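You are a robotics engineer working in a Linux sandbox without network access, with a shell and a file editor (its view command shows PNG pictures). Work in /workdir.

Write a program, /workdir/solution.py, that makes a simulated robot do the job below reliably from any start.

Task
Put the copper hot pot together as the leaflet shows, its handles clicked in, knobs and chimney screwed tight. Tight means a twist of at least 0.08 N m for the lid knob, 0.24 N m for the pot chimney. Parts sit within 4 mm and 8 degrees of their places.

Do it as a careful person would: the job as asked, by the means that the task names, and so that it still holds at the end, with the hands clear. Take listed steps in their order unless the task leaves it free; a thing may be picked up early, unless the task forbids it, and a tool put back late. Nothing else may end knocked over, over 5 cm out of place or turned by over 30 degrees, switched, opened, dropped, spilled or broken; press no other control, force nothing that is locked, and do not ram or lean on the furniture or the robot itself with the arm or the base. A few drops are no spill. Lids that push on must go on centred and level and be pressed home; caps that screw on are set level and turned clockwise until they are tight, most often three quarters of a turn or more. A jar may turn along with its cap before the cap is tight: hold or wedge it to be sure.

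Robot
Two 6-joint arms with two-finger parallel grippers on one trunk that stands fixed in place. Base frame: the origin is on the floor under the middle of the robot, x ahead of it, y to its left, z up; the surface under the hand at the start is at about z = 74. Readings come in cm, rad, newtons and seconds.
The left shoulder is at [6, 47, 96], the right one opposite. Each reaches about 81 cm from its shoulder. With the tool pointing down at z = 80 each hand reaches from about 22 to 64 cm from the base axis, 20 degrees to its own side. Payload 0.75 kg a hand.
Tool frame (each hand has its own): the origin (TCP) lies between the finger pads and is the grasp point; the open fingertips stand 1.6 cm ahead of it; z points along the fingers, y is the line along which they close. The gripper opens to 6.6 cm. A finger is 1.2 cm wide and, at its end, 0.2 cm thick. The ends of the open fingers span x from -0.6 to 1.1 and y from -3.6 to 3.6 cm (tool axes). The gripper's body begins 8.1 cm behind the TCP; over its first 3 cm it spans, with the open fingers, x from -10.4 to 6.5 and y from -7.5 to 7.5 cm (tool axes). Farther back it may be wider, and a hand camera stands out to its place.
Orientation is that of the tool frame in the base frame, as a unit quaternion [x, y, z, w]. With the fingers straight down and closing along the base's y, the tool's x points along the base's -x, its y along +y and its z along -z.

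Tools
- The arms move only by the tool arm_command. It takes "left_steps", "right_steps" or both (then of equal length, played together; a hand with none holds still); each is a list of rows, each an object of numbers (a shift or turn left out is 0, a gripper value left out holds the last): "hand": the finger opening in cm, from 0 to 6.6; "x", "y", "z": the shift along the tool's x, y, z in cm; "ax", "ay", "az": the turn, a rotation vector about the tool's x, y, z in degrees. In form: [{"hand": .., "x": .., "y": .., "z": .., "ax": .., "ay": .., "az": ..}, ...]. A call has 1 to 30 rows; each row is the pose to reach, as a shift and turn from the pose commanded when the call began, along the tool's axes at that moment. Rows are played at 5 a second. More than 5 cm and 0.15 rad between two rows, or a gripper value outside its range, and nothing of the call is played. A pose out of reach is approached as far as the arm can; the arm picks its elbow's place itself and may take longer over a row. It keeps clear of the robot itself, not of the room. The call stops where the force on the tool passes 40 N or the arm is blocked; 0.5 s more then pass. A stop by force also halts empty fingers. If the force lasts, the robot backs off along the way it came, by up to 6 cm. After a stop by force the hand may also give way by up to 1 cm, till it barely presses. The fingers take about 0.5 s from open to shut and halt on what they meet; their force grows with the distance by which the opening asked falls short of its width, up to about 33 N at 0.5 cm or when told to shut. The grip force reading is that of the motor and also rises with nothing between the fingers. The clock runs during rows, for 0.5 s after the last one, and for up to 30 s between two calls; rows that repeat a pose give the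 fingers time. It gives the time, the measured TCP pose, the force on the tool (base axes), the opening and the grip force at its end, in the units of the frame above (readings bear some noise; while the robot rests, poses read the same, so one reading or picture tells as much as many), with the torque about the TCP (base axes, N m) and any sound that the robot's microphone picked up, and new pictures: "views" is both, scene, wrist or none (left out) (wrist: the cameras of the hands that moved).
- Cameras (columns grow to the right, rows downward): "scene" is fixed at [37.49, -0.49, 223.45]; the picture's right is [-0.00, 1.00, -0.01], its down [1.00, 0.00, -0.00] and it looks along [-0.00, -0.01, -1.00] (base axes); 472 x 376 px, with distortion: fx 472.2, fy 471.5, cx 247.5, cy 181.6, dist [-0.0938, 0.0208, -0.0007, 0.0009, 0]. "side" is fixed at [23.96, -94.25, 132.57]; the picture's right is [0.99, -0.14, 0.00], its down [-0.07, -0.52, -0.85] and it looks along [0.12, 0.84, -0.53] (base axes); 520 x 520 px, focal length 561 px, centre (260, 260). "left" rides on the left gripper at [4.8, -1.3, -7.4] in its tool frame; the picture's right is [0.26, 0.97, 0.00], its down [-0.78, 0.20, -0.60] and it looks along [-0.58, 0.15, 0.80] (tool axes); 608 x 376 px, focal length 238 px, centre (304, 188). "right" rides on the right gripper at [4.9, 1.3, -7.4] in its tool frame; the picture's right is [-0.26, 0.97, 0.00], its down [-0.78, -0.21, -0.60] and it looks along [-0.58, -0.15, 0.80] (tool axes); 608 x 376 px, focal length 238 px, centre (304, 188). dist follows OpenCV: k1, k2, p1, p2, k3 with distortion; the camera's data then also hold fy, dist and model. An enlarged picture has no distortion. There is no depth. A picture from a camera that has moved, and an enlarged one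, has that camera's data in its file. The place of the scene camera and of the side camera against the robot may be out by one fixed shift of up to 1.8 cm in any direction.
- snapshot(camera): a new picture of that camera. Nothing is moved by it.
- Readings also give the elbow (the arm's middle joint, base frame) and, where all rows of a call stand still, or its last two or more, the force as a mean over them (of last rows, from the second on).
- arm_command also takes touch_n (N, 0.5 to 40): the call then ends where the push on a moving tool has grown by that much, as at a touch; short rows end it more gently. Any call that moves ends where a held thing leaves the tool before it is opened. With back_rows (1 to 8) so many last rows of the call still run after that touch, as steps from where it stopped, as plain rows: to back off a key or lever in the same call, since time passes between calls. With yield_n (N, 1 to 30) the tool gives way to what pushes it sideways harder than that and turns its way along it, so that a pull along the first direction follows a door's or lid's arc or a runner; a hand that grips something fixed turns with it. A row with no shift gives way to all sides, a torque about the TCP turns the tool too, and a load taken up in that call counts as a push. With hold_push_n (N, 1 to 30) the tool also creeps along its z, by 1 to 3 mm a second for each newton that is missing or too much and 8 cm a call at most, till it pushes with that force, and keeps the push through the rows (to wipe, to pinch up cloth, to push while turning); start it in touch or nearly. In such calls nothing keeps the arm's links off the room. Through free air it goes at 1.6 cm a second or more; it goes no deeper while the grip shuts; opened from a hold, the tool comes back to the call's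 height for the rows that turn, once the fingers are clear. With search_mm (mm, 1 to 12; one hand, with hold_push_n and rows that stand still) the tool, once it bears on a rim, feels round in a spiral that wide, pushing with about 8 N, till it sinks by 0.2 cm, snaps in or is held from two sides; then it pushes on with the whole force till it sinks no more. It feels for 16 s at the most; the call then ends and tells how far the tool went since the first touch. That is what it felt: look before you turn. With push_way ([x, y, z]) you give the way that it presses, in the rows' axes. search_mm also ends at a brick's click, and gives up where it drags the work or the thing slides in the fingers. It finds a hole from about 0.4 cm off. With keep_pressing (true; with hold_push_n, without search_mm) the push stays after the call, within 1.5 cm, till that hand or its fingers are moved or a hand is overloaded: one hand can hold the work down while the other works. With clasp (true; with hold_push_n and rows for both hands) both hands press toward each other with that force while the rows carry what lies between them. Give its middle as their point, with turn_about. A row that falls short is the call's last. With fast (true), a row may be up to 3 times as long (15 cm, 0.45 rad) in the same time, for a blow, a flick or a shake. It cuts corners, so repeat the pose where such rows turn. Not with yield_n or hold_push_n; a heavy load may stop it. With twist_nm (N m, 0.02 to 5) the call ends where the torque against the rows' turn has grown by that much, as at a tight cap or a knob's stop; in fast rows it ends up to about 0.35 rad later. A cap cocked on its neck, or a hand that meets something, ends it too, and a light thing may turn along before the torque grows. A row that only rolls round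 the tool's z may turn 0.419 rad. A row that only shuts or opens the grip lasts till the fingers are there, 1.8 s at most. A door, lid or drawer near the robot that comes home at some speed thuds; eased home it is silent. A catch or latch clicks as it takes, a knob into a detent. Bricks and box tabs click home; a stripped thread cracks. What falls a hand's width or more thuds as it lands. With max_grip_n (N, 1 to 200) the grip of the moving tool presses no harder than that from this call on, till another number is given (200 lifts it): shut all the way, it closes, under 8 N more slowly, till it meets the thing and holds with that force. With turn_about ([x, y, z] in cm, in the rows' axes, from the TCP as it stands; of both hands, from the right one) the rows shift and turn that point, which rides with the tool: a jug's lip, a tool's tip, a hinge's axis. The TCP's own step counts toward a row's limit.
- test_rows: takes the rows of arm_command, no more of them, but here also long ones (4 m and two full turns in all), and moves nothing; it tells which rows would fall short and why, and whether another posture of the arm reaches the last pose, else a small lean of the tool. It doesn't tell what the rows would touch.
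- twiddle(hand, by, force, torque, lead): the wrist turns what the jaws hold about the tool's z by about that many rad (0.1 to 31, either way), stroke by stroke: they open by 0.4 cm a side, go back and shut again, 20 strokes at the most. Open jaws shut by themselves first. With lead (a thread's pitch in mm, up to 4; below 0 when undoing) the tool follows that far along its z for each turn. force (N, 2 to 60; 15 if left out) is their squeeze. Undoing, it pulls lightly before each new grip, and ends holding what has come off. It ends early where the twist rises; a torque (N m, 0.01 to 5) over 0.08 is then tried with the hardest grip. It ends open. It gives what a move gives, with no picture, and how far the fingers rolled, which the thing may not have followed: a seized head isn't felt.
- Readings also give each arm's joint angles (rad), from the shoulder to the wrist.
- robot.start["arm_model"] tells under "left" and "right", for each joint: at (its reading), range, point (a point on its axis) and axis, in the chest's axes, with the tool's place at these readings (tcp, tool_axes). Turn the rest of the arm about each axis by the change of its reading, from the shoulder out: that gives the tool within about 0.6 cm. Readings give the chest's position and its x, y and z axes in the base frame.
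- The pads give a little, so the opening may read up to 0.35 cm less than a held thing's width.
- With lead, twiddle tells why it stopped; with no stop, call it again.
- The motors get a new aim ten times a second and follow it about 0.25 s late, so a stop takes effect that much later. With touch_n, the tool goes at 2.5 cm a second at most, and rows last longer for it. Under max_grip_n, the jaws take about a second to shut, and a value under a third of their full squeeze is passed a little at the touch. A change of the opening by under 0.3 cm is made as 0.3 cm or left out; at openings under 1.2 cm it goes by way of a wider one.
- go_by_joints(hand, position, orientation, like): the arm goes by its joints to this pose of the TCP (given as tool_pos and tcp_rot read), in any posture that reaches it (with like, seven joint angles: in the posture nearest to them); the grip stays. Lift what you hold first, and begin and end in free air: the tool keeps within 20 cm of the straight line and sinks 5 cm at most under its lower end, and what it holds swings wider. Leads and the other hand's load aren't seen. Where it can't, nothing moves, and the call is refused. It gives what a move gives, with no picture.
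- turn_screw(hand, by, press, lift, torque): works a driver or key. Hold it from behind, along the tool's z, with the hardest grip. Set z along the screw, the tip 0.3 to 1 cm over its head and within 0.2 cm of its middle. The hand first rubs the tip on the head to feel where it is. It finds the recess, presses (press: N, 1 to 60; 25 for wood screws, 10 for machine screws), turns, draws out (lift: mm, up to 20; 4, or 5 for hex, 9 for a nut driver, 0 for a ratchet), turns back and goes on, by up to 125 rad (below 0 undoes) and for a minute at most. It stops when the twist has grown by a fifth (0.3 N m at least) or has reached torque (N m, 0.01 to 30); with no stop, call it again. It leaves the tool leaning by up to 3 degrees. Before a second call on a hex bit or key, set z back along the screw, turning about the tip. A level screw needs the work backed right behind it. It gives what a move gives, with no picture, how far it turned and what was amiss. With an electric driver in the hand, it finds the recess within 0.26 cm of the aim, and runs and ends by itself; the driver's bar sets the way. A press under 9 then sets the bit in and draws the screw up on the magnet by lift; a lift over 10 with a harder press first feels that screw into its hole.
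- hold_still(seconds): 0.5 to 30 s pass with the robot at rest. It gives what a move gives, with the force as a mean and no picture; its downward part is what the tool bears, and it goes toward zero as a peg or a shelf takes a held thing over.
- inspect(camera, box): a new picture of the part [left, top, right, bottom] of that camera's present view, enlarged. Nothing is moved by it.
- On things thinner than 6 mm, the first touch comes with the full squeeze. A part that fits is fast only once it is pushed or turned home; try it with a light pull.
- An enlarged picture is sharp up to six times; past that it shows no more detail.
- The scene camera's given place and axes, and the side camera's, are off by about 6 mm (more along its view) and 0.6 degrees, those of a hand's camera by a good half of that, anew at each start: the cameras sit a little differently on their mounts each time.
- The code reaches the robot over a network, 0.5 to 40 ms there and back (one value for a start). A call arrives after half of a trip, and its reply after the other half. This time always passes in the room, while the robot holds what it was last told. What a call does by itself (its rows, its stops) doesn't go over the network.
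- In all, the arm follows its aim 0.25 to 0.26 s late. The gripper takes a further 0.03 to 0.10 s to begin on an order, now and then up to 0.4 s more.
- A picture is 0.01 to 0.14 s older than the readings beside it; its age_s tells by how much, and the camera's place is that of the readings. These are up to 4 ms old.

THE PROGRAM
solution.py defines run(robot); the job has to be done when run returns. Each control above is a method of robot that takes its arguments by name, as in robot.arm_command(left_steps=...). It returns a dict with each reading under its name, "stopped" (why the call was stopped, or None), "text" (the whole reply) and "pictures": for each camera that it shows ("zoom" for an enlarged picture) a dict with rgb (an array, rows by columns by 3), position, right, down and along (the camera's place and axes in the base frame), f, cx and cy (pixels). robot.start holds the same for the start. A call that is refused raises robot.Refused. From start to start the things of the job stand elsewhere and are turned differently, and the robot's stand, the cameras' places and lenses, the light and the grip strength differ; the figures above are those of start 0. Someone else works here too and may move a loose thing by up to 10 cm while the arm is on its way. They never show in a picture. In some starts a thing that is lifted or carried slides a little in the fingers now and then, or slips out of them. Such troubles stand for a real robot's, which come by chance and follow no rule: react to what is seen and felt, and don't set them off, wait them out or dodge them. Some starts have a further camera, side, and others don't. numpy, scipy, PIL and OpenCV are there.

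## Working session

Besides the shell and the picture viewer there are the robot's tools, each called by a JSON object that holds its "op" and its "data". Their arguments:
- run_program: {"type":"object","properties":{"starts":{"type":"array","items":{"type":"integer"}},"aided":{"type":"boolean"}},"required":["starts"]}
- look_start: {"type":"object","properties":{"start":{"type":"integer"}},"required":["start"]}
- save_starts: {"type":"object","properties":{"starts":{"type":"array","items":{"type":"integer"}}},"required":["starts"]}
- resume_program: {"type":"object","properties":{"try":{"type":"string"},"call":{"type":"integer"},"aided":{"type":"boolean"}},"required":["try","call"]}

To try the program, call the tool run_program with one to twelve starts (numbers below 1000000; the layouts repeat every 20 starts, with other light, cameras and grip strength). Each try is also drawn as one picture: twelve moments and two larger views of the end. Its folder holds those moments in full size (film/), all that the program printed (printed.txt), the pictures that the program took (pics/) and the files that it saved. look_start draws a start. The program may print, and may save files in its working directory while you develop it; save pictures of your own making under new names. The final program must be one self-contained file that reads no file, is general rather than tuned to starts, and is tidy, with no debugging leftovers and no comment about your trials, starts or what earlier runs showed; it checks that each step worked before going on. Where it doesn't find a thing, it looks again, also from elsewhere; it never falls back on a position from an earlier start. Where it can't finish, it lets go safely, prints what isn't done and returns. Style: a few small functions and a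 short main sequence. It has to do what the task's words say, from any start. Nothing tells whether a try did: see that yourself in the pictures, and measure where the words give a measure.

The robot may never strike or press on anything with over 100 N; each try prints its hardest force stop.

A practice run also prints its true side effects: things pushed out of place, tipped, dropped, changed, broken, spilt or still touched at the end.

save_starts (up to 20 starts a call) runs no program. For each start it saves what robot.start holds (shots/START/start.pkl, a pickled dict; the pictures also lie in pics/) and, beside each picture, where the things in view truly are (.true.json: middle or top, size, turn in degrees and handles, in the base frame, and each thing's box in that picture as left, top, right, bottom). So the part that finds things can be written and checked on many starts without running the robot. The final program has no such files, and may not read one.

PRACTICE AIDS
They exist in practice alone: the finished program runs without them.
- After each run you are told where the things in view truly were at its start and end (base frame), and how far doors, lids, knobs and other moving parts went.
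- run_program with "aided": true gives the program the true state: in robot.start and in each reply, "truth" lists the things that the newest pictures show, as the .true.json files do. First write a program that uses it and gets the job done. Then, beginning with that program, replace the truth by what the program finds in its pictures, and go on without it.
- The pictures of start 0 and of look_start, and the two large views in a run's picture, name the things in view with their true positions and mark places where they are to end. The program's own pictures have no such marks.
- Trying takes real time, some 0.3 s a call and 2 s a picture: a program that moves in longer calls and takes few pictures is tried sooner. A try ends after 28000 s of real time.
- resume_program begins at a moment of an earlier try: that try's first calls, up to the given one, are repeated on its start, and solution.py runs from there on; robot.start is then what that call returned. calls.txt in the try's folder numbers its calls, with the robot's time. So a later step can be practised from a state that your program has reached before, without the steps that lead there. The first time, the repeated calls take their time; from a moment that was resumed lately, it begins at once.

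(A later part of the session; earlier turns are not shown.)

```bash
cd /workdir; cat dev/c_vision.py dev/d_arm.py
```

```text
# ---------------------------------------------------------------- pictures

def camera_of(picture):
    return frame_of([picture[k] for k in ("right", "down", "along")], picture["position"])


class View:
    """A picture with its colour gradients; eye is the camera that took it."""

    def __init__(self, picture, eye, offset=np.eye(4)):
        self.rgb, self.eye, self.offset = np.ascontiguousarray(picture["rgb"], np.uint8), eye, offset
        self.f, self.centre = picture["f"], np.array([picture["cx"], picture["cy"]]) - .5
        self.size = np.array(self.rgb.shape[1::-1])
        if "dist" in picture:
            lens = [np.array([[self.f, 0, self.centre[0]], [0, fy, self.centre[1]], [0, 0, 1]])
                    for fy in (picture["fy"], self.f)]
            self.rgb = cv2.undistort(self.rgb, lens[0], np.array(picture["dist"], float), None, lens[1])
        self.light = cv2.GaussianBlur(np.log(self.rgb.astype(np.float32) + 25), (0, 0), 1.)
        self.dx, self.dy = [cv2.Sobel(self.light, cv2.CV_32F, *d, scale=1 / 8) for d in ((1, 0), (0, 1))]
        self.grain, self.fields = max(float(np.median(norm(self.dx, axis=2))), .002), {}

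    @property
    def camera(self):
        return self.eye.pose @ self.offset

    def pixels(self, local):
        return self.f * local[..., :2] / np.maximum(local[..., 2:], .1) + self.centre.astype(local.dtype)

    def project(self, points):
        return self.pixels(apply(inv(self.camera), points))

    def hidden(self, local, solids):
        """Which points (camera frame) lie behind a face of the solids."""
        uv, covered = self.pixels(local).astype(np.float32), np.zeros(len(local), bool)
        for corners in solids if len(local) else ():
            corners = corners[(corners[..., 2].min(1) > .3) & (corners[..., 2].min(1) < local[:, 2].max())]
            flat = self.pixels(corners)
            low, high = flat.min(1).astype(np.float32), flat.max(1).astype(np.float32)
            near = np.flatnonzero(((low < uv.max(0)) & (high > uv.min(0))).all(1))
            left = np.flatnonzero(~covered)
            u, v = uv[left, :1], uv[left, 1:]
            i, k = np.nonzero((u > low[near, 0]) & (u < high[near, 0]) & (v > low[near, 1]) & (v < high[near, 1]))
            i, k = left[i], near[k]
            d = flat[k] - uv[i, None]
            share = d[:, [1, 2, 0], 0] * d[:, [2, 0, 1], 1] - d[:, [1, 2, 0], 1] * d[:, [2, 0, 1], 0]
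            share /= share.sum(1, keepdims=True) + 1e-12
            nearness = (share / corners[k, :, 2]).sum(1)
            covered[i[(share > 1e-6).all(1) & (nearness * (local[i, 2] - .06) > 1)]] = True
        return covered

    def solid(self, shape, T):
        return apply(inv(self.camera) @ T, shape.points)[shape.faces]

    def outline(self, shape, T, solids, spacing=5.):
        """Visible points on a shape's lines, each with a second one a little farther along, in the shape's frame."""
        seen = inv(self.camera) @ T
        lines = shape.points[shape.lines(inv(seen)[:3, 3])]
        lines = lines[apply(seen, lines)[..., 2].min(1) > 1]
        length = np.minimum(norm(np.diff(self.pixels(apply(seen, lines)), axis=1)[:, 0], axis=1), 1000)
        total = np.r_[0, np.cumsum(length)]
        places = np.arange(spacing / 2, total[-1], spacing)
        k = np.searchsorted(total, places) - 1
        along = lines[k, 1] - lines[k, 0]
        points = lines[k, 0] + along * ((places - total[k]) / length[k])[:, None]
        marks = np.stack([points, points + .05 * along / norm(along, axis=1, keepdims=True)], 1)
        uv = self.pixels(apply(seen, points))
        marks = marks[((uv > 4) & (uv < self.size - 5)).all(1)]
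        return marks[~self.hidden(apply(seen, marks[:, 0]), solids)]

    def trace(self, marks):
        """The pixels of marks (camera frame), and the normals of their lines there."""
        uv = self.pixels(marks)
        along = uv[..., 1, :] - uv[..., 0, :]
        normal = np.stack([-along[..., 1], along[..., 0]], -1)
        return uv[..., 0, :], normal / (np.hypot(normal[..., :1], normal[..., 1:]) + 1e-9)

    def edges_across(self, uv, normal, reach):
        """The clearest picture edges along each normal: their offsets and their strengths (0 to 1)."""
        steps = np.arange(-reach - 1, reach + 2)
        along = normal[:, ::-1] * (1, -1)
        gx = gy = 0
        for side in (-2, 0, 2):
            grid = ((uv + side * along)[:, None] + steps[:, None] * normal[:, None]).astype(np.float32)
            gx = gx + cv2.remap(self.dx, grid, None, cv2.INTER_LINEAR) / 3
            gy = gy + cv2.remap(self.dy, grid, None, cv2.INTER_LINEAR) / 3
        across, aslant = [norm(gx * w[:, :1, None] + gy * w[:, 1:, None], axis=2) for w in (normal, along)]
        before, here, after = across[:, :-2], across[:, 1:-1], across[:, 2:]
        height = np.where((here > before) & (here >= after), np.maximum(here - 2 * aslant[:, 1:-1], 0), 0)
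        offset = steps[1:-1] + np.clip((after - before) / (2 * np.maximum(2 * here - before - after, 1e-9)), -.5, .5)
        best = np.argsort(-height, axis=1)[:, :2 + reach // 2]
        height = np.take_along_axis(height, best, 1) / self.grain
        return np.take_along_axis(offset, best, 1), height ** 2 / (height ** 2 + 9) * (height / (height + 6)) ** .5

    def field(self, blur):
        """The way that the picture's edges run near each pixel, as the cosine and sine of twice its angle."""
        if blur not in self.fields:
            xx, yy, xy = (self.dx ** 2).sum(2), (self.dy ** 2).sum(2), (self.dx * self.dy).sum(2)
            field = np.dstack([xx - yy, 2 * xy]) / (xx + yy + (4 * self.grain) ** 2)[..., None]
            field = cv2.GaussianBlur(field, (0, 0), blur) * max(1., .7 * blur)
            field /= np.maximum(1, norm(field, axis=2, keepdims=True))
            self.fields[blur] = np.pad(field, ((1, 1), (1, 1), (0, 0)))
        return self.fields[blur]

    def agreement(self, marks, poses, blur=1., most=300):
        """How well the marks' lines meet picture edges (up to 1), for each of these poses of their frame."""
        if len(marks) < 6:
            return np.zeros(len(poses))
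        marks, scores = marks[::len(marks) // most + 1].reshape(-1, 3).astype(np.float32), []
        seen = (inv(self.camera) @ poses).astype(np.float32)
        for batch in np.array_split(seen, len(seen) * len(marks) // 100000 + 1):
            local = marks @ batch[:, :3, :3].transpose(0, 2, 1) + batch[:, None, :3, 3]
            uv, normal = self.trace(local.reshape(len(batch), -1, 2, 3))
            u, v = [np.clip(uv[..., k] + 1.5, 0, self.size[k] + 1).astype(int) for k in (0, 1)]
            field, nx, ny = self.field(blur)[v, u], normal[..., 0], normal[..., 1]
            scores.append((field[..., 0] * (nx * nx - ny * ny) + 2 * field[..., 1] * nx * ny).mean(1))
        return np.concatenate(scores)

    def search(self, marks, T, doubt, count=1500):
        """The motion in the frame of T, within its doubt (a covariance), that lays the marks best on the picture."""
        root, best = np.linalg.cholesky(doubt), np.zeros((1, 6))
        for share, blur in ((1.2, 5.), (.4, 3.), (.2, 2.), (.08, 1.)):
            tries = np.r_[best, best[chance.integers(len(best), size=count)] + share * chance.normal(size=(count, 6))]
            steps = tries @ root.T
            score = self.agreement(marks, T @ pose(steps[:, :3], steps[:, 3:]), blur) - .002 * (tries ** 2).sum(1)
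            best = tries[np.argsort(-score)[:count // 50]]
        return root @ best[0]

    def evidence(self, marks, T, reach):
        """For each mark: how it moves across its line with a motion in the frame of T, and the edges near it."""
        seen = inv(self.camera) @ T
        local = apply(seen, marks)
        uv, normal = self.trace(local)
        depth = np.maximum(local[:, 0, 2:], .5)
        pull = np.c_[normal, -(normal * local[:, 0, :2]).sum(1, keepdims=True) / depth] * self.f / depth @ seen[:3, :3]
        return np.c_[pull, np.radians(np.cross(marks[:, 0], pull))], *self.edges_across(uv, normal, reach)


def settle(J, offsets, strength, known, guess, widths):
    """Least squares in which each point takes the edges near it, more and more narrowly."""
    x = np.zeros(J.shape[1])
    for width in widths:
        liking = strength * np.exp(-.5 * ((offsets - (J @ x)[:, None]) / width) ** 2)
        total = liking.sum(1) + 1e-9
        weight = total / (total + .25) / (4 * width) ** 2
        information = J.T @ (J * weight[:, None]) + known
        x = np.linalg.solve(information, J.T @ (weight * (liking * offsets).sum(1) / total) + known @ guess)
    return x, information


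# ---------------------------------------------------------------- the arms

JOINTS = [0, 1, 3, 4, 5, 6]
LEVER = np.array([1, 1, 1, 10, 10, 10.])
STIFFNESS = np.array([43, 265, 227, 78, 37, 10.4])
# A joint rests off its aim (mrad) by its sag, and trails it by its friction; both grow with the reach of the
# upper arm, the forearm and the hand (columns: constant, then per cm of each).
SAG = np.array([[0, 0, 0, 0], [.08, .523, .464, .266], [.04, 0, .256, -.084], [0, 0, 0, 0], [-.57, 0, 0, .274], [0, 0, 0, 0]])
DRAG = np.array([[3.2, 0, 0, 0], [8.4, .28, .2, .13], [7.3, 0, 0, 0], [1.6, 0, 0, 0], [2.5, 0, 0, .03], [3, 0, 0, 0]])
STIR = np.array([1.4, 1.3, 3, .5, 1.7, 1]) / 1000


class Arm:
    """An arm with its soft joints; errors holds those of its joint angles, of its foot's place and of its tool."""

    def __init__(self, robot, side):
        self.robot, self.side = robot, side
        start, model = robot.start, robot.start["arm_model"][side]
        chest = frame_of(start["chest axes"], start["chest position"])
        self.zero, self.pivots = np.array(model["at"])[JOINTS], apply(chest, model["point"])[JOINTS]
        axes = np.array(model["axis"])[JOINTS] @ chest[:3, :3].T
        self.axes, self.home = axes / norm(axes, axis=1, keepdims=True), chest @ frame_of(model["tool_axes"], model["tcp"])
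        self.shoulder, self.mount = self.pivots[1], inv(self.home) @ camera_of(start["pictures"][side])
        self.errors, self.carrier, self.q, self.aim, self.load = np.zeros(15), None, self.zero, None, 0.
        self.note(start)

    def chain(self, q):
        """Tool poses, Jacobians and joint places for rows of joint angles, as the robot reckons them."""
        q = np.atleast_2d(q)
        turn, shift, axes, places = np.eye(3)[None], np.zeros((len(q), 3)), [], []
        for axis, pivot, angle in zip(self.axes, self.pivots, (q - self.zero).T):
            places.append(turn @ pivot + shift)
            turn = turn @ Rotation.from_rotvec(angle[:, None] * axis).as_matrix()
            shift = places[-1] - turn @ pivot
            axes.append(turn @ axis)
        T = np.tile(np.eye(4), (len(q), 1, 1))
        T[:, :3, :3], T[:, :3, 3] = turn, shift
        T, axes, places = T @ self.home, np.stack(axes, 1), np.stack(places, 1)
        return T, np.concatenate([np.cross(axes, T[:, None, :3, 3] - places), axes], 2).transpose(0, 2, 1), places

    def true_chain(self, q):
        T, J, places = self.chain(q + np.radians(self.errors[:6]))
        return pose(self.errors[6:9]) @ T @ pose(self.errors[9:12], self.errors[12:]), J, places + self.errors[6:9]

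    @property
    def pose(self):
        return self.true_chain(self.q)[0][0]

    def slopes(self):
        """How the tool moves with each of the errors."""
        T, J, places = [a[0] for a in self.true_chain(self.q)]
        return np.c_[np.r_[np.radians(np.cross(places, J[3:].T).T), J[3:]], np.eye(6, 3), adjoint(T)]

    def amend(self, step):
        self.errors = self.errors + step

    def solve(self, goals, q, chain=None, rounds=12, damping=.02):
        """Joint angles near q for rows of poses, and by how much they miss them."""
        q = np.atleast_2d(q) + np.zeros((len(goals), 6))
        for _ in range(rounds):
            T, J, _ = (chain or self.true_chain)(q)
            miss, J = gap_between(T, goals) * LEVER, J * LEVER[:, None]
            back = J.transpose(0, 2, 1)
            step = np.linalg.solve(back @ J + damping ** 2 * np.eye(6), back @ miss[..., None])[..., 0]
            q = q + step / np.maximum(1, abs(step[:, :5]).max(1, keepdims=True) / .4)
            q[:, 2] = np.maximum(q[:, 2], .3)
        return q, norm(miss, axis=1)

    def postures(self, goals):
        """The usual posture (elbow up, hand hanging) for rows of poses, and by how much it misses them."""
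        out = goals[:, :2, 3] - 20 * goals[:, :2, 2] - self.shoulder[:2]
        then = self.pivots[4, :2] - self.shoulder[:2]
        swing = wrap(np.arctan2(out[:, 1], out[:, 0]) - np.arctan2(then[1], then[0]), 2 * np.pi)
        q = np.tile([self.zero[0], .4, 1.6, 0, 1.1, 0], (len(goals), 1))
        q[:, 0] += swing * self.axes[0, 2]
        hand = np.swapaxes(self.true_chain(q)[0][:, :3, :3], 1, 2) @ goals[:, :3, :3]
        q[:, 5] = np.arctan2(hand[:, 1, 0] - hand[:, 0, 1], hand[:, 0, 0] + hand[:, 1, 1]) * np.sign(self.axes[5] @ self.home[:3, 2])
        q, miss = self.solve(goals, q, rounds=12, damping=.3)
        q[:, 5] = wrap(q[:, 5], 2 * np.pi)
        return q, miss

    def strain(self, goals):
        """How awkward these poses are: a stretched elbow, a straight wrist, or a joint near its end."""
        q, miss = self.postures(goals)
        over = lambda excess: np.maximum(excess, 0)
        return (100 * over(miss - .02) + 12 * over(1.25 - q[:, 2]) ** 2 + 25 * over(.65 - q[:, 4]) ** 2
                + 30 * over(abs(q[:, 5]) - 2.6) ** 2 + 30 * over(q[:, 4] - 1.9) ** 2 + 30 * over(q[:, 2] - 2.7) ** 2)

    def note(self, reply):
        """Takes in the readings of a reply."""
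        read = lambda name: np.array(reply[f"{self.side}_{name}"])
        T = pose(read("tool_pos"), Rotation.from_quat(read("tcp_rot")).as_rotvec(degrees=True))
        self.q = self.solve(T[None], read("joint angles")[JOINTS], self.chain, 3, .5)[0][0]
        self.gap, self.force, self.torque = float(read("finger_gap")), read("ft_force"), read("torque")

    def picture(self):
        picture = self.robot.snapshot(camera=self.side)["pictures"][self.side]
        self.q = self.solve((camera_of(picture) @ inv(self.mount))[None], self.q, self.chain, 3, .5)[0][0]
        return picture

    def lag(self, q, way, push):
        """How far the joints stay off their aims while they turn these ways (-1 to 1) and the tool pushes (N)."""
        T, J, places = self.chain(q)
        outward = np.cross(J[:, 3:, 1], (0, 0, 1))
        stations = np.stack([places[:, 1], places[:, 2], places[:, 4], T[:, :3, 3]], 1)
        reach = np.c_[np.ones(len(q)), (np.diff(stations, axis=1) * outward[:, None]).sum(2)]
        bent = (np.add(push, (0, 0, self.load))[..., None] * J[:, :3]).sum(1) / 100 / STIFFNESS
        return (reach @ SAG.T - way * (reach @ DRAG.T)) / 1000 - bent

    def call(self, control, **arguments):
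        reply = getattr(self.robot, control)(**arguments)
        self.note(reply)
        if reply["stopped"]:
            self.aim, self.aim_q = self.chain(self.q)[0][0], self.q
        return reply

    def swing_to(self, goal):
        """Goes by the joints through free air, which also makes the commanded pose known."""
        q = self.postures(goal[None])[0]
        aim = self.chain(q)[0][0]
        self.call("go_by_joints", hand=self.side, position=aim[:3, 3].tolist(),
                  orientation=Rotation.from_matrix(aim[:3, :3]).as_quat().tolist(), like=np.insert(q[0], 2, 0).tolist())
        self.aim, self.aim_q = aim, q[0]

    def play(self, aims, rest=0, hand=None, **options):
        """Sends joint aims as rows."""
        aims = np.vstack([aims] + [aims[-1]] * rest)
        for part in np.split(aims, range(30, len(aims), 30)):
            poses = self.chain(part)[0]
            rows = [dict(zip(("x", "y", "z", "ax", "ay", "az", "hand"), [*D[:3, 3].tolist(), *turn_of(D).tolist()]
                             + [hand] * (hand is not None))) for D in inv(self.aim) @ poses]
            self.aim, self.aim_q = poses[-1], part[-1]
            reply = self.call("arm_command", **{self.side + "_steps": rows}, **options)
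            if reply["stopped"]:
                raise Mishap(f"the {self.side} arm stopped: {reply['stopped']}")
        return reply

    def follow(self, path, speed, rest=2, push=(0, 0, 0), **options):
        """Runs along rows of joint angles at a speed in cm/s, with each joint's aim ahead by its lag."""
        way = np.clip(np.diff(np.vstack([self.q, path]), axis=0) * len(path) / STIR, -1, 1)
        aims = np.vstack([self.aim_q, path - self.lag(path, way, push)])
        sent, meant = [gap_between(T[:-1], T[1:]) for T in (self.chain(aims)[0], self.chain(np.vstack([self.q, path]))[0])]
        rows = np.max([norm(sent[:, :3], axis=1) / 4.3, norm(sent[:, 3:], axis=1) / .13, norm(meant[:, :3], axis=1) * 5 / speed], 0)
        rows = np.r_[0, np.cumsum(rows + 1e-9)]
        times = np.linspace(0, rows[-1], int(rows[-1]) + 2)[1:]
        return self.play(np.array([np.interp(times, rows, a) for a in aims.T]).T, rest, **options)

    def line(self, q, end, count=12, level=True):
        """Joint angles between two postures that keep the tool on a straight line, and what it holds level."""
        share = np.linspace(0, 1, count + 1)[:, None]
        path = q + share * (end - q)
        poses = self.true_chain(path)[0]
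        poses[:, :3, 3] = poses[0, :3, 3] + share * (poses[-1, :3, 3] - poses[0, :3, 3])
        if level:
            yaw = np.unwrap([yaw_of(T) for T in poses @ inv(poses[0])], period=360)[-1]
            turns = pose(turn=share * (0, 0, yaw)) @ pose(turn=share * turn_of(at(yaw=-yaw) @ poses[-1] @ inv(poses[0])))
            poses[:, :3, :3] = (turns @ poses[0])[:, :3, :3]
        return self.solve(poses[1:], path[1:], rounds=8, damping=.5)[0]

    def move(self, *goals, speed=18., **options):
        """Goes through the poses on straight lines."""
        q, path = self.q, []
        for goal in goals:
            near = norm(gap_between(self.true_chain(q)[0][0], goal) * LEVER) < 4
            end, miss = self.solve(goal[None], q, rounds=5, damping=.3) if near else self.postures(goal[None])
            if miss[0] > 1:
                raise Mishap(f"a pose is out of the {self.side} arm's reach")
            path.append(self.line(q, end[0]))
            q = end[0]
        return self.follow(np.vstack(path), speed, **options)

    def reach(self, goal, point=(0, 0, 0), within=.1, speed=10., tries=4, **options):
        """Goes to a pose and corrects till a point of the tool is there, sideways most of all."""
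        for _ in range(tries):
            self.move(goal, speed=speed, **options)
            miss = norm((apply(goal, point) - apply(self.pose, point)) * (1, 1, .4))
            if miss < within:
                break
        return miss

    def grip(self, gap, rest=2, **options):
        self.play(self.aim_q[None], rest, float(gap), **options)
```

```bash
cd /workdir; cat dev/e_world.py dev/f_survey.py dev/g_plan.py
```

```text
# ---------------------------------------------------------------- what is known of the room

TABLE, TRAY = 74., 74.4
GRAIN = np.array([.012, .012, .012, .08, .08, .08])
WOBBLE = np.array([.03, .03, .03, .12, .12, .1])


class Thing:
    """A shape (or a camera) whose pose is known in the frame of what carries it."""

    def __init__(self, kind, local, carrier=None):
        self.kind, self.shape, self.local, self.carrier, self.placed = kind, SHAPES.get(kind), local, carrier, False

    @property
    def pose(self):
        return self.carrier.pose @ self.local if self.carrier else self.local

    def slopes(self):
        return adjoint(self.pose)

    def amend(self, step):
        self.local = self.local @ pose(step[:3], step[3:])


class World:
    """The arms, cameras and things, with one covariance for all their errors (a Kalman filter)."""

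    def __init__(self, robot):
        self.robot, self.slots, self.doubt, self.things = robot, {}, np.zeros((0, 0)), []
        self.arms = self.left, self.right = Arm(robot, "left"), Arm(robot, "right")
        self.overhead = self.add(Thing("camera", camera_of(robot.start["pictures"]["scene"])), [1.2, 1.2, 1.4, .5, .5, .5])
        for arm in self.arms:
            self.add(arm, [.9, .5, .6, 2.5, 1.8, 1.8, .6, .3, .2, .08, .08, .1, .3, .3, .5])
            arm.eye = self.add(Thing("camera", arm.mount, arm), [.25, .25, .35, .3, .3, .3])
            arm.fingers, arm.last_look = self.add(Thing("fingers", np.eye(4), arm), np.zeros(6)), arm.q

    def add(self, member, spread):
        self.slots[member] = np.arange(len(spread)) + len(self.doubt)
        self.doubt = np.pad(self.doubt, (0, len(spread)))
        self.blur(member, spread)
        if getattr(member, "shape", None):
            self.things.append(member)
        return member

    def blur(self, member, spread, frame=None):
        """Adds doubt along and about a member's own axes, or those of a frame."""
        k, root = self.slots[member][-len(spread):], np.diag(spread)
        if frame is not None:
            root = adjoint(inv(member.pose) @ frame) @ root
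        self.doubt[np.ix_(k, k)] += root @ root.T

    def hand_over(self, thing, carrier, T, spread, frame=None):
        """The thing is now at T on a new carrier (None is the table)."""
        thing.carrier, thing.local = carrier, inv(carrier.pose) @ T if carrier else T
        self.doubt[self.slots[thing]] = self.doubt[:, self.slots[thing]] = 0
        self.blur(thing, spread, frame)

    def flip(self, thing):
        """A thing turns out to stand half a turn round."""
        k, signs = self.slots[thing], np.array([-1, -1, 1, -1, -1, 1])
        thing.local = thing.local @ at(yaw=180)
        self.doubt[k] *= signs[:, None]
        self.doubt[:, k] *= signs

    def all(self, kind):
        return [thing for thing in self.things if thing.kind == kind]

    def family(self, thing):
        """A thing and all that rests on it."""
        return [thing] + [kin for child in self.things if child.carrier is thing for kin in self.family(child)]

    def slopes(self, thing, eye):
        """How a thing moves, in its own frame and as seen by a camera, with each of the errors."""
        slopes = np.zeros((6, len(self.doubt)))
        for member, sign in ((thing, 1), (eye, -1)):
            while member:
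                slopes[:, self.slots[member]] += sign * member.slopes()
                member = member.carrier
        return adjoint(inv(thing.pose)) @ slopes

    def gain(self, things, eye):
        slopes = np.vstack([self.slopes(thing, eye) for thing in things])
        doubt = slopes @ self.doubt @ slopes.T + np.diag(np.tile(GRAIN ** 2, len(things)))
        return slopes, doubt, self.doubt @ slopes.T @ inv(doubt)

    def amend(self, step):
        for member, k in self.slots.items():
            member.amend(step[k])

    def outlines(self, view, things, most=350):
        """The visible marks of those of the things that show."""
        arm = view.eye.carrier
        if arm:
            arm.fingers.shape = Shape(*finger_pieces(arm.gap))
        solids = [view.solid(thing.shape, thing.pose) for thing in ([arm.fingers] if arm else []) + self.things]
        marks = {thing: view.outline(thing.shape, thing.pose, solids, 6. if thing.shape.radius > 9 else 4.) for thing in things}
        if arm and arm.fingers in marks:
            marks[arm.fingers] = marks[arm.fingers][marks[arm.fingers][:, 0, 2] > -3.3]
        return {thing: m[::len(m) // most + 1] for thing, m in marks.items() if len(m) >= 8}

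    def marks_of(self, view, leader, group):
        """The visible marks of a group of things, in the frame of one of them."""
        marks = [apply(inv(leader.pose) @ thing.pose, m) for thing, m in self.outlines(view, group).items()]
        return np.vstack(marks + [np.zeros((0, 2, 3))])

    def reconsider(self, view, thing, spread, frame=None):
        """Widens the doubt about a thing where the picture shows it farther off than was thought possible."""
        marks, T = self.marks_of(view, thing, self.family(thing)), thing.pose
        root = adjoint(inv(T) @ (T if frame is None else frame)) @ np.diag(spread)
        doubt = self.gain([thing], view.eye)[1]
        motions = np.array([view.search(marks, T, doubt, 500), view.search(marks, T, doubt + root @ root.T, 3000)])
        near, far = view.agreement(marks, T @ pose(motions[:, :3], motions[:, 3:]))
        if far > max(near + .08, .25):
            self.blur(thing, spread, frame)
            self.amend(self.gain([thing], view.eye)[2] @ motions[1])
            mark('moved', kind=thing.kind, near=near, far=far, motion=motions[1])

    def scan_yaw(self, view, thing, half):
        """Finds how a nearly round thing is turned, from those of its lines that move when it turns."""
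        for half, step, blur in ((half, 1., 2.), (3, .25, 1.)):
            marks = self.marks_of(view, thing, self.family(thing))
            pull = abs(view.evidence(marks, thing.pose, 2)[0][:, 5])
            tries = pose(turn=span(half, step)[:, None] * (0, 0, 1))
            score = view.agreement(marks[pull > .25 * np.percentile(pull, 97)], thing.pose @ tries, blur)
            thing.local = thing.local @ tries[score.argmax()]
            mark('yaw', score=score.max(), by=yaw_of(tries[score.argmax()]), second=np.sort(score[abs(np.arange(len(score)) - score.argmax()) > 5])[-1])

    def refine(self, view, things, sought=(), reaches=(6, 3, 3)):
        """Fits the things to a picture, after a search for each (leader, followers, count) of sought.

        Returns how well each one agrees with the picture."""
        total = np.zeros(len(self.doubt))
        for leader, group, count in sought:
            _, doubt, gain = self.gain([leader], view.eye)
            step = gain @ view.search(self.marks_of(view, leader, group), leader.pose, doubt, count)
            self.amend(step)
            total += step
        marks = self.outlines(view, things)
        for reach in reaches if marks else ():
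            slopes, doubt, gain = self.gain(marks, view.eye)
            J, offsets, strength = zip(*[view.evidence(m, thing.pose, reach) for thing, m in marks.items()])
            motion, information = settle(block_diag(*J), np.vstack(offsets), np.vstack(strength), inv(doubt),
                                         -slopes @ total, np.geomspace(reach / 2, max(.7, reach / 6), 8))
            step = gain @ (motion + slopes @ total) - total
            self.amend(step)
            total += step
        if marks:
            self.doubt -= gain @ (doubt - inv(information)) @ gain.T
            self.doubt = (self.doubt + self.doubt.T) / 2
        return {thing: view.agreement(m, thing.pose[None])[0] for thing, m in marks.items()}

    def hand_view(self, arm):
        view = View(arm.picture(), arm.eye)
        self.blur(arm, WOBBLE * min(1.5, .3 + 3 * norm(arm.q - arm.last_look) ** .5))
        arm.last_look = arm.q
        return view

    def overhead_view(self, T=None, half=(0, 0)):
        """The scene camera's picture, or an enlarged one of a rectangle about T."""
        whole = self.robot.start["pictures"]["scene"]
        if T is None:
            return View(self.robot.snapshot(camera="scene")["pictures"]["scene"], self.overhead)
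        view = View(whole, self.overhead)
        uv = view.project(apply(T, lattice([-half[0], half[0]], [-half[1], half[1]], [0, 6])))
        size = view.size * min(1, (np.ptp(uv, axis=0) / view.size).max())
        corner = np.clip((uv.min(0) + uv.max(0) - size) / 2, 0, view.size - size)
        picture = self.robot.inspect(camera="scene", box=np.r_[corner, corner + size].astype(int).tolist())["pictures"]["zoom"]
        return View(picture, self.overhead, inv(camera_of(whole)) @ camera_of(picture))


# ---------------------------------------------------------------- finding things with the scene camera

KIT = {"lid": 2, "pan": 1, "chimney": 1, "cap": 1, "pipe": 1, "charcoal": 1, "grate": 1, "knob": 2, "divider": 4, "handle": 2}
# The turn after which a thing looks the same from above, and the turn between two tries; the others are round.
TURNS = {"tray": (180, 3), "pot": (180, 6), "lid": (360, 10), "pan": (360, 8), "grate": (60, 20), "charcoal": (60, 15),
         "divider": (180, 10), "handle": (180, 15)}


def flat(xy, yaw=0.):
    """A spread for something that stands on the table."""
    return [xy, xy, .03, .1, .1, yaw]


def tints(view):
    return np.moveaxis(np.log(cv2.GaussianBlur(view.rgb.astype(np.float32), (0, 0), .8) + 6), 2, 0)


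def cue(view, kind):
    """Where the top of a thin part may show (0 to 1): a handle's is golden, a divider's is a bright line."""
    red, _, blue = tints(view)
    if kind == "handle":
        return np.clip((red - blue - np.median(red - blue) - .15) / .4, 0, 1)
    return np.clip((cv2.morphologyEx(blue, cv2.MORPH_TOPHAT, np.ones((7, 7))) - .15) / .6, 0, 1) * (kind == "divider")


def on_level(view, pixels, z):
    rays = np.c_[(pixels - view.centre) / view.f, np.ones(len(pixels))] @ view.camera[:3, :3].T
    return view.camera[:3, 3] + rays * (z - view.camera[2, 3]) / rays[:, 2:]


def silhouette(view, shape, T):
    mask = np.zeros(view.rgb.shape[:2], np.uint8)
    for face in np.round(view.pixels(view.solid(shape, T)) * 4).astype(np.int32):
        cv2.fillConvexPoly(mask, face, 1, shift=2)
    return mask


def erase(view, things):
    """Takes the edges that these things explain out of a picture."""
    for thing in things:
        mask = cv2.dilate(silhouette(view, thing.shape, thing.pose), np.ones((5, 5))) > 0
        view.dx[mask] = view.dy[mask] = 0
    view.fields = {}


def candidates(view, kind, T, half, count=1, step=.4, turns=None):
    """The poses within a rectangle about T where a shape fits the picture best, with their scores."""
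    shape, (period, turn), hint = SHAPES[kind], turns or TURNS.get(kind, (1e-3, 1e-3)), cue(view, kind)
    top = np.c_[np.linspace(-1, 1, 9) * (2.6 if kind == "divider" else 1.4), np.zeros(9), np.full(9, shape.points[:, 2].max() - .1)]
    wide = round(.8 * step * view.f / norm(view.camera[:3, 3] - T[:3, 3]) + .5)

    def score(poses, T, blur, most):
        uv = view.project(top @ poses[:, :3, :3].transpose(0, 2, 1) + poses[:, None, :3, 3]).astype(np.float32)
        lit = cv2.remap(cv2.dilate(hint, np.ones((blur, blur))), uv, None, cv2.INTER_LINEAR).mean(1)
        return view.agreement(view.outline(shape, T, [view.solid(shape, T)], 2.), poses, blur, most) + .7 * lit

    places, yaws = apply(T, lattice(span(half[0], step), span(half[1], step), [0])), np.arange(0, period, turn)
    tries, found = [pose(places, (0, 0, yaw)) for yaw in yaws], []
    scores = np.array([score(poses, at(*T[:3, 3], yaw), wide, 50 if len(places) > 200 else 400) for poses, yaw in zip(tries, yaws)])
    for _ in range(count):
        k, place = np.unravel_index(scores.argmax(), scores.shape)
        scores[:, norm(places - places[place], axis=1) < 2] = -1
        best = tries[k][place]
        for share in (1, .3):
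            near = lattice(*[span(1.5 * step, .5 * step)] * 2, [0], [0], [0], span(turn, turn / 3)) * share
            near = best @ pose(near[:, :3], near[:, 3:])
            fine = score(near, best, 1, 300)
            best = near[fine.argmax()]
        found.append((fine.max(), best))
    return found


def find_trays(world, view):
    red, green, blue = tints(view)
    green = np.minimum(green - red, 1.5 * (green - blue) + .15)
    mask = cv2.morphologyEx((green > .55 * np.percentile(green, 96)).astype(np.uint8), cv2.MORPH_OPEN, np.ones((2, 2)))
    mask = cv2.morphologyEx(mask, cv2.MORPH_CLOSE, np.ones((5, 5)))
    for outline in cv2.findContours(mask, cv2.RETR_EXTERNAL, cv2.CHAIN_APPROX_NONE)[0]:
        centre, sides, _ = cv2.minAreaRect(on_level(view, outline[:, 0], TRAY)[:, :2].astype(np.float32))
        if 28 < min(sides) and max(sides) < 38 and centre[0] > 25:
            world.add(Thing("tray", candidates(view, "tray", at(*centre, TABLE), (1.5, 1.5))[0][1]), flat(5, 5))


def find_front(world, view):
    """Where the table's front edge runs: the first long straight edge before the trays."""
    trays = np.array([tray.pose[:2, 3] for tray in world.all("tray")])
    marks = np.array([[(0, y, 0), (0, y + .05, 0)] for y in np.linspace(trays[:, 1].min(), trays[:, 1].max(), 120)])
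    tries = lattice(trays[:, 0].min() - np.arange(16, 26, .15), [0], [TABLE], [0], [0], span(3, .3))
    score = view.agreement(marks, pose(tries[:, :3], tries[:, 3:]))
    return tries[np.argmax(score > .9 * score.max()), 0]


def survey(world):
    """Finds the trays, the pot and the parts."""
    whole = world.overhead_view()
    find_trays(world, whole)
    trays = world.all("tray")
    views = [world.overhead_view(tray.pose, (18, 17)) for tray in trays]
    rough = candidates(whole, "pot", at(45, np.mean([tray.pose[1, 3] for tray in trays]), TABLE), (20, 20), 1, .6, (1, 1))[0][1]
    close = world.overhead_view(rough, (13, 13))
    world.pot = world.add(Thing("pot", candidates(close, "pot", rough, (2.4, 2.4))[0][1]), flat(5, 5))
    for view in [close] + views:
        world.refine(view, [world.pot] + trays, reaches=(4, 2))
    world.front = find_front(world, whole)
    plain = [copy.deepcopy(view, {id(view.eye): view.eye}) for view in views]
    for view in plain:
        erase(view, [world.pot])
    for kind, count in KIT.items():
        found = [one for view, tray in zip(plain, trays)
                 for one in candidates(view, kind, tray.pose @ at(z=TRAY - TABLE), (15.5, 14.5), count + 2)]
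        for score, T in sorted(found, key=lambda one: -one[0]):
            if score > .3 and len(world.all(kind)) < count and all(norm(T[:2, 3] - t.pose[:2, 3]) > 2.5 for t in world.all(kind)):
                world.add(Thing(kind, T), flat(4, 5))
        for view in plain:
            erase(view, world.all(kind))
    for view in views:
        world.refine(view, world.things, reaches=(2, 2))


# ---------------------------------------------------------------- choosing grips and ways

Part = namedtuple("Part", "point width headings depth")
ROUND = range(0, 360, 15)
# Where a part is gripped, its width there, the headings to take it from, and how deep it goes into its seat.
PARTS = {"pot": Part((0, 0, 14.1), 6.06, ROUND, 1.), "pan": Part((0, -7.26, 1.9), 1.6, range(45, 136, 15), 1.),
         "grate": Part((0, 0, 7.2), .96, ROUND, 6.12), "charcoal": Part((0, 0, 6.7), 3.55, range(30, 360, 60), 7.76),
         "divider": Part((0, 0, 4.1), .26, [180], 4.5), "handle": Part((0, 0, 5.15), .78, [0, 180], 1.36),
         "lid": Part((0, -6.46, 2.4), .56, ROUND, 1.62), "knob": Part((0, 0, 1.85), 2.76, ROUND, 1.57),
         "chimney": Part((0, 0, 5.7), 5.06, ROUND, 1.47), "pipe": Part((0, 0, 3.8), 5.06, ROUND, 1.02),
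         "cap": Part((0, 0, 2.7), 1.76, ROUND, .75)}
PAD, BACK = at(z=.9), at(z=-4)
PITCHES = (-15, 0, 8, 16, 24, 31, 38)
PLATFORM = lattice([10, 14, 18], span(60, 1.5), [83])


def grips(kind, pitches=PITCHES):
    """The tool's poses in a part's frame."""
    part = PARTS[kind]
    return np.array([hand_pose(np.add(part.point, (0, 0, abs(pitch) / 150)), heading, pitch) @ inv(PAD)
                     for pitch in pitches for heading in part.headings])


def opening(kind):
    return min(6.6, PARTS[kind].width + 1.8)


def obstacles(world, without=()):
    return np.vstack([PLATFORM] + [apply(t.pose, t.shape.cloud) for t in world.things if t not in without])


def crowding(tool, gap, cloud):
    """A cost for points that come near the fingers, the gripper's body or its camera."""
    x, y, z = apply(inv(tool), cloud[norm(cloud - tool[:3, 3], axis=1) < 19]).T
    up, y = np.clip(1.6 - z, 0, 6.4) / 6.4, abs(y)
    fingers = np.max([-.6 - 1.9 * up - x, x - 1.1 - 1.75 * up, y - gap / 2 - .3 - 2.8 * up, gap / 2 - y, z - 1.6], 0)
    body = np.max([-10.4 - x, x - 6.5, y - 7.5, z + 8.1], 0)
    room = np.min([fingers, body - .4, np.sqrt((x - 4.8) ** 2 + y ** 2 + (z + 8.4) ** 2) - 2.8], initial=9)
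    return 6 * max(.8 - room, 0) ** 2 + 30 * max(-room, 0)


def awkwardness(arm, poses):
    """The strain of an array of poses, each different one worked out once."""
    flat_poses = poses.reshape(-1, 4, 4)
    _, first, back = np.unique(np.round(flat_poses * 30).reshape(-1, 16), axis=0, return_index=True, return_inverse=True)
    return arm.strain(flat_poses[first])[back].reshape(poses.shape[:-2])


def choose(world, arm, thing, goals, extra=0., pitches=PITCHES, holds=None):
    """The cheapest way for an arm to take a thing and bring it to one of the goals: its cost, grip and goal."""
    kind, family = thing.kind, world.family(thing)
    holds, cloud = grips(kind, pitches) if holds is None else holds, obstacles(world, family)
    before = at(0, -15, 2) if kind == "pan" else at(z=PARTS[kind].depth + 1.5)
    picks, places = thing.pose @ holds, goals[:, None] @ holds
    cost = (np.maximum(awkwardness(arm, picks), awkwardness(arm, at(z=3) @ picks)) + 2 * (1 + holds[:, 2, 2]) / .15
            + np.maximum(awkwardness(arm, places), awkwardness(arm, (goals @ before)[:, None] @ holds))
            + .3 * norm((picks - places)[..., :2, 0], axis=-1) + np.reshape(extra, (-1, 1)))
    best = np.inf, None, None
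    for k in np.argsort(cost, axis=None)[:250]:
        g, h = np.unravel_index(k, cost.shape)
        if cost[g, h] >= best[0]:
            break
        total = cost[g, h] + crowding(picks[h], opening(kind), cloud) + crowding(places[g, h], opening(kind) - .8, cloud)
        if total < best[0]:
            best = total, holds[h], goals[g]
    return best


def hand_points(gap):
    """Points on the fingertips and on the underside of the gripper and its camera."""
    return np.vstack([lattice([-.6, 1.1], [-gap / 2, gap / 2], [1.6]), lattice([-2, 2.4], [-gap / 2 - 2, gap / 2 + 2], [-3]),
                      lattice(np.linspace(-10.4, 6.5, 7), np.linspace(-7.5, 7.5, 7), [-8.1]), lattice([3, 7], [-2, 2], [-6])])


def skyline(cloud):
    """A function that gives the greatest height within about 2 cm of places."""
    cell = lambda places: tuple(np.clip(np.round(places[..., :2] + (0, 100)), 0, 199).astype(int).T)
    top = np.full((200, 200), TRAY)
    np.maximum.at(top, cell(cloud), cloud[:, 2])
    top = cv2.dilate(top, cv2.getStructuringElement(cv2.MORPH_ELLIPSE, (5, 5)))
    return lambda places: top[cell(places)].T


def way_over(world, arm, goal, margin=1.3):
    """Joint angles that take the tool, with what it holds, over everything between it and a pose."""
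    load = world.family(arm)[1:]
    points = np.vstack([hand_points(arm.gap if load else 6.6)] + [apply(inv(arm.pose) @ t.pose, t.shape.cloud) for t in load])
    end, miss = arm.postures(goal[None])
    if miss[0] > 1:
        raise Mishap(f"a place is out of the {arm.side} arm's reach")
    path = np.vstack([arm.q, arm.line(arm.q, end[0], 30, bool(load))])
    poses = arm.true_chain(path)[0]
    swept = points @ poses[:, :3, :3].transpose(0, 2, 1) + poses[:, None, :3, 3]
    level = poses[:, 2, 3] + np.maximum((skyline(obstacles(world, load))(swept) + margin - swept[..., 2]).max(1), 0)
    level = np.minimum(np.maximum.accumulate(level), np.maximum.accumulate(level[::-1])[::-1])
    poses[:, 2, 3] = (level - .7 * norm(poses[:, None, :2, 3] - poses[:, :2, 3], axis=2)).max(1)
    path = arm.solve(poses, path, rounds=6, damping=.3)[0]
    return np.vstack([arm.line(arm.q, path[0], 4), path[1:], arm.line(path[-1], end[0], 4)])
```

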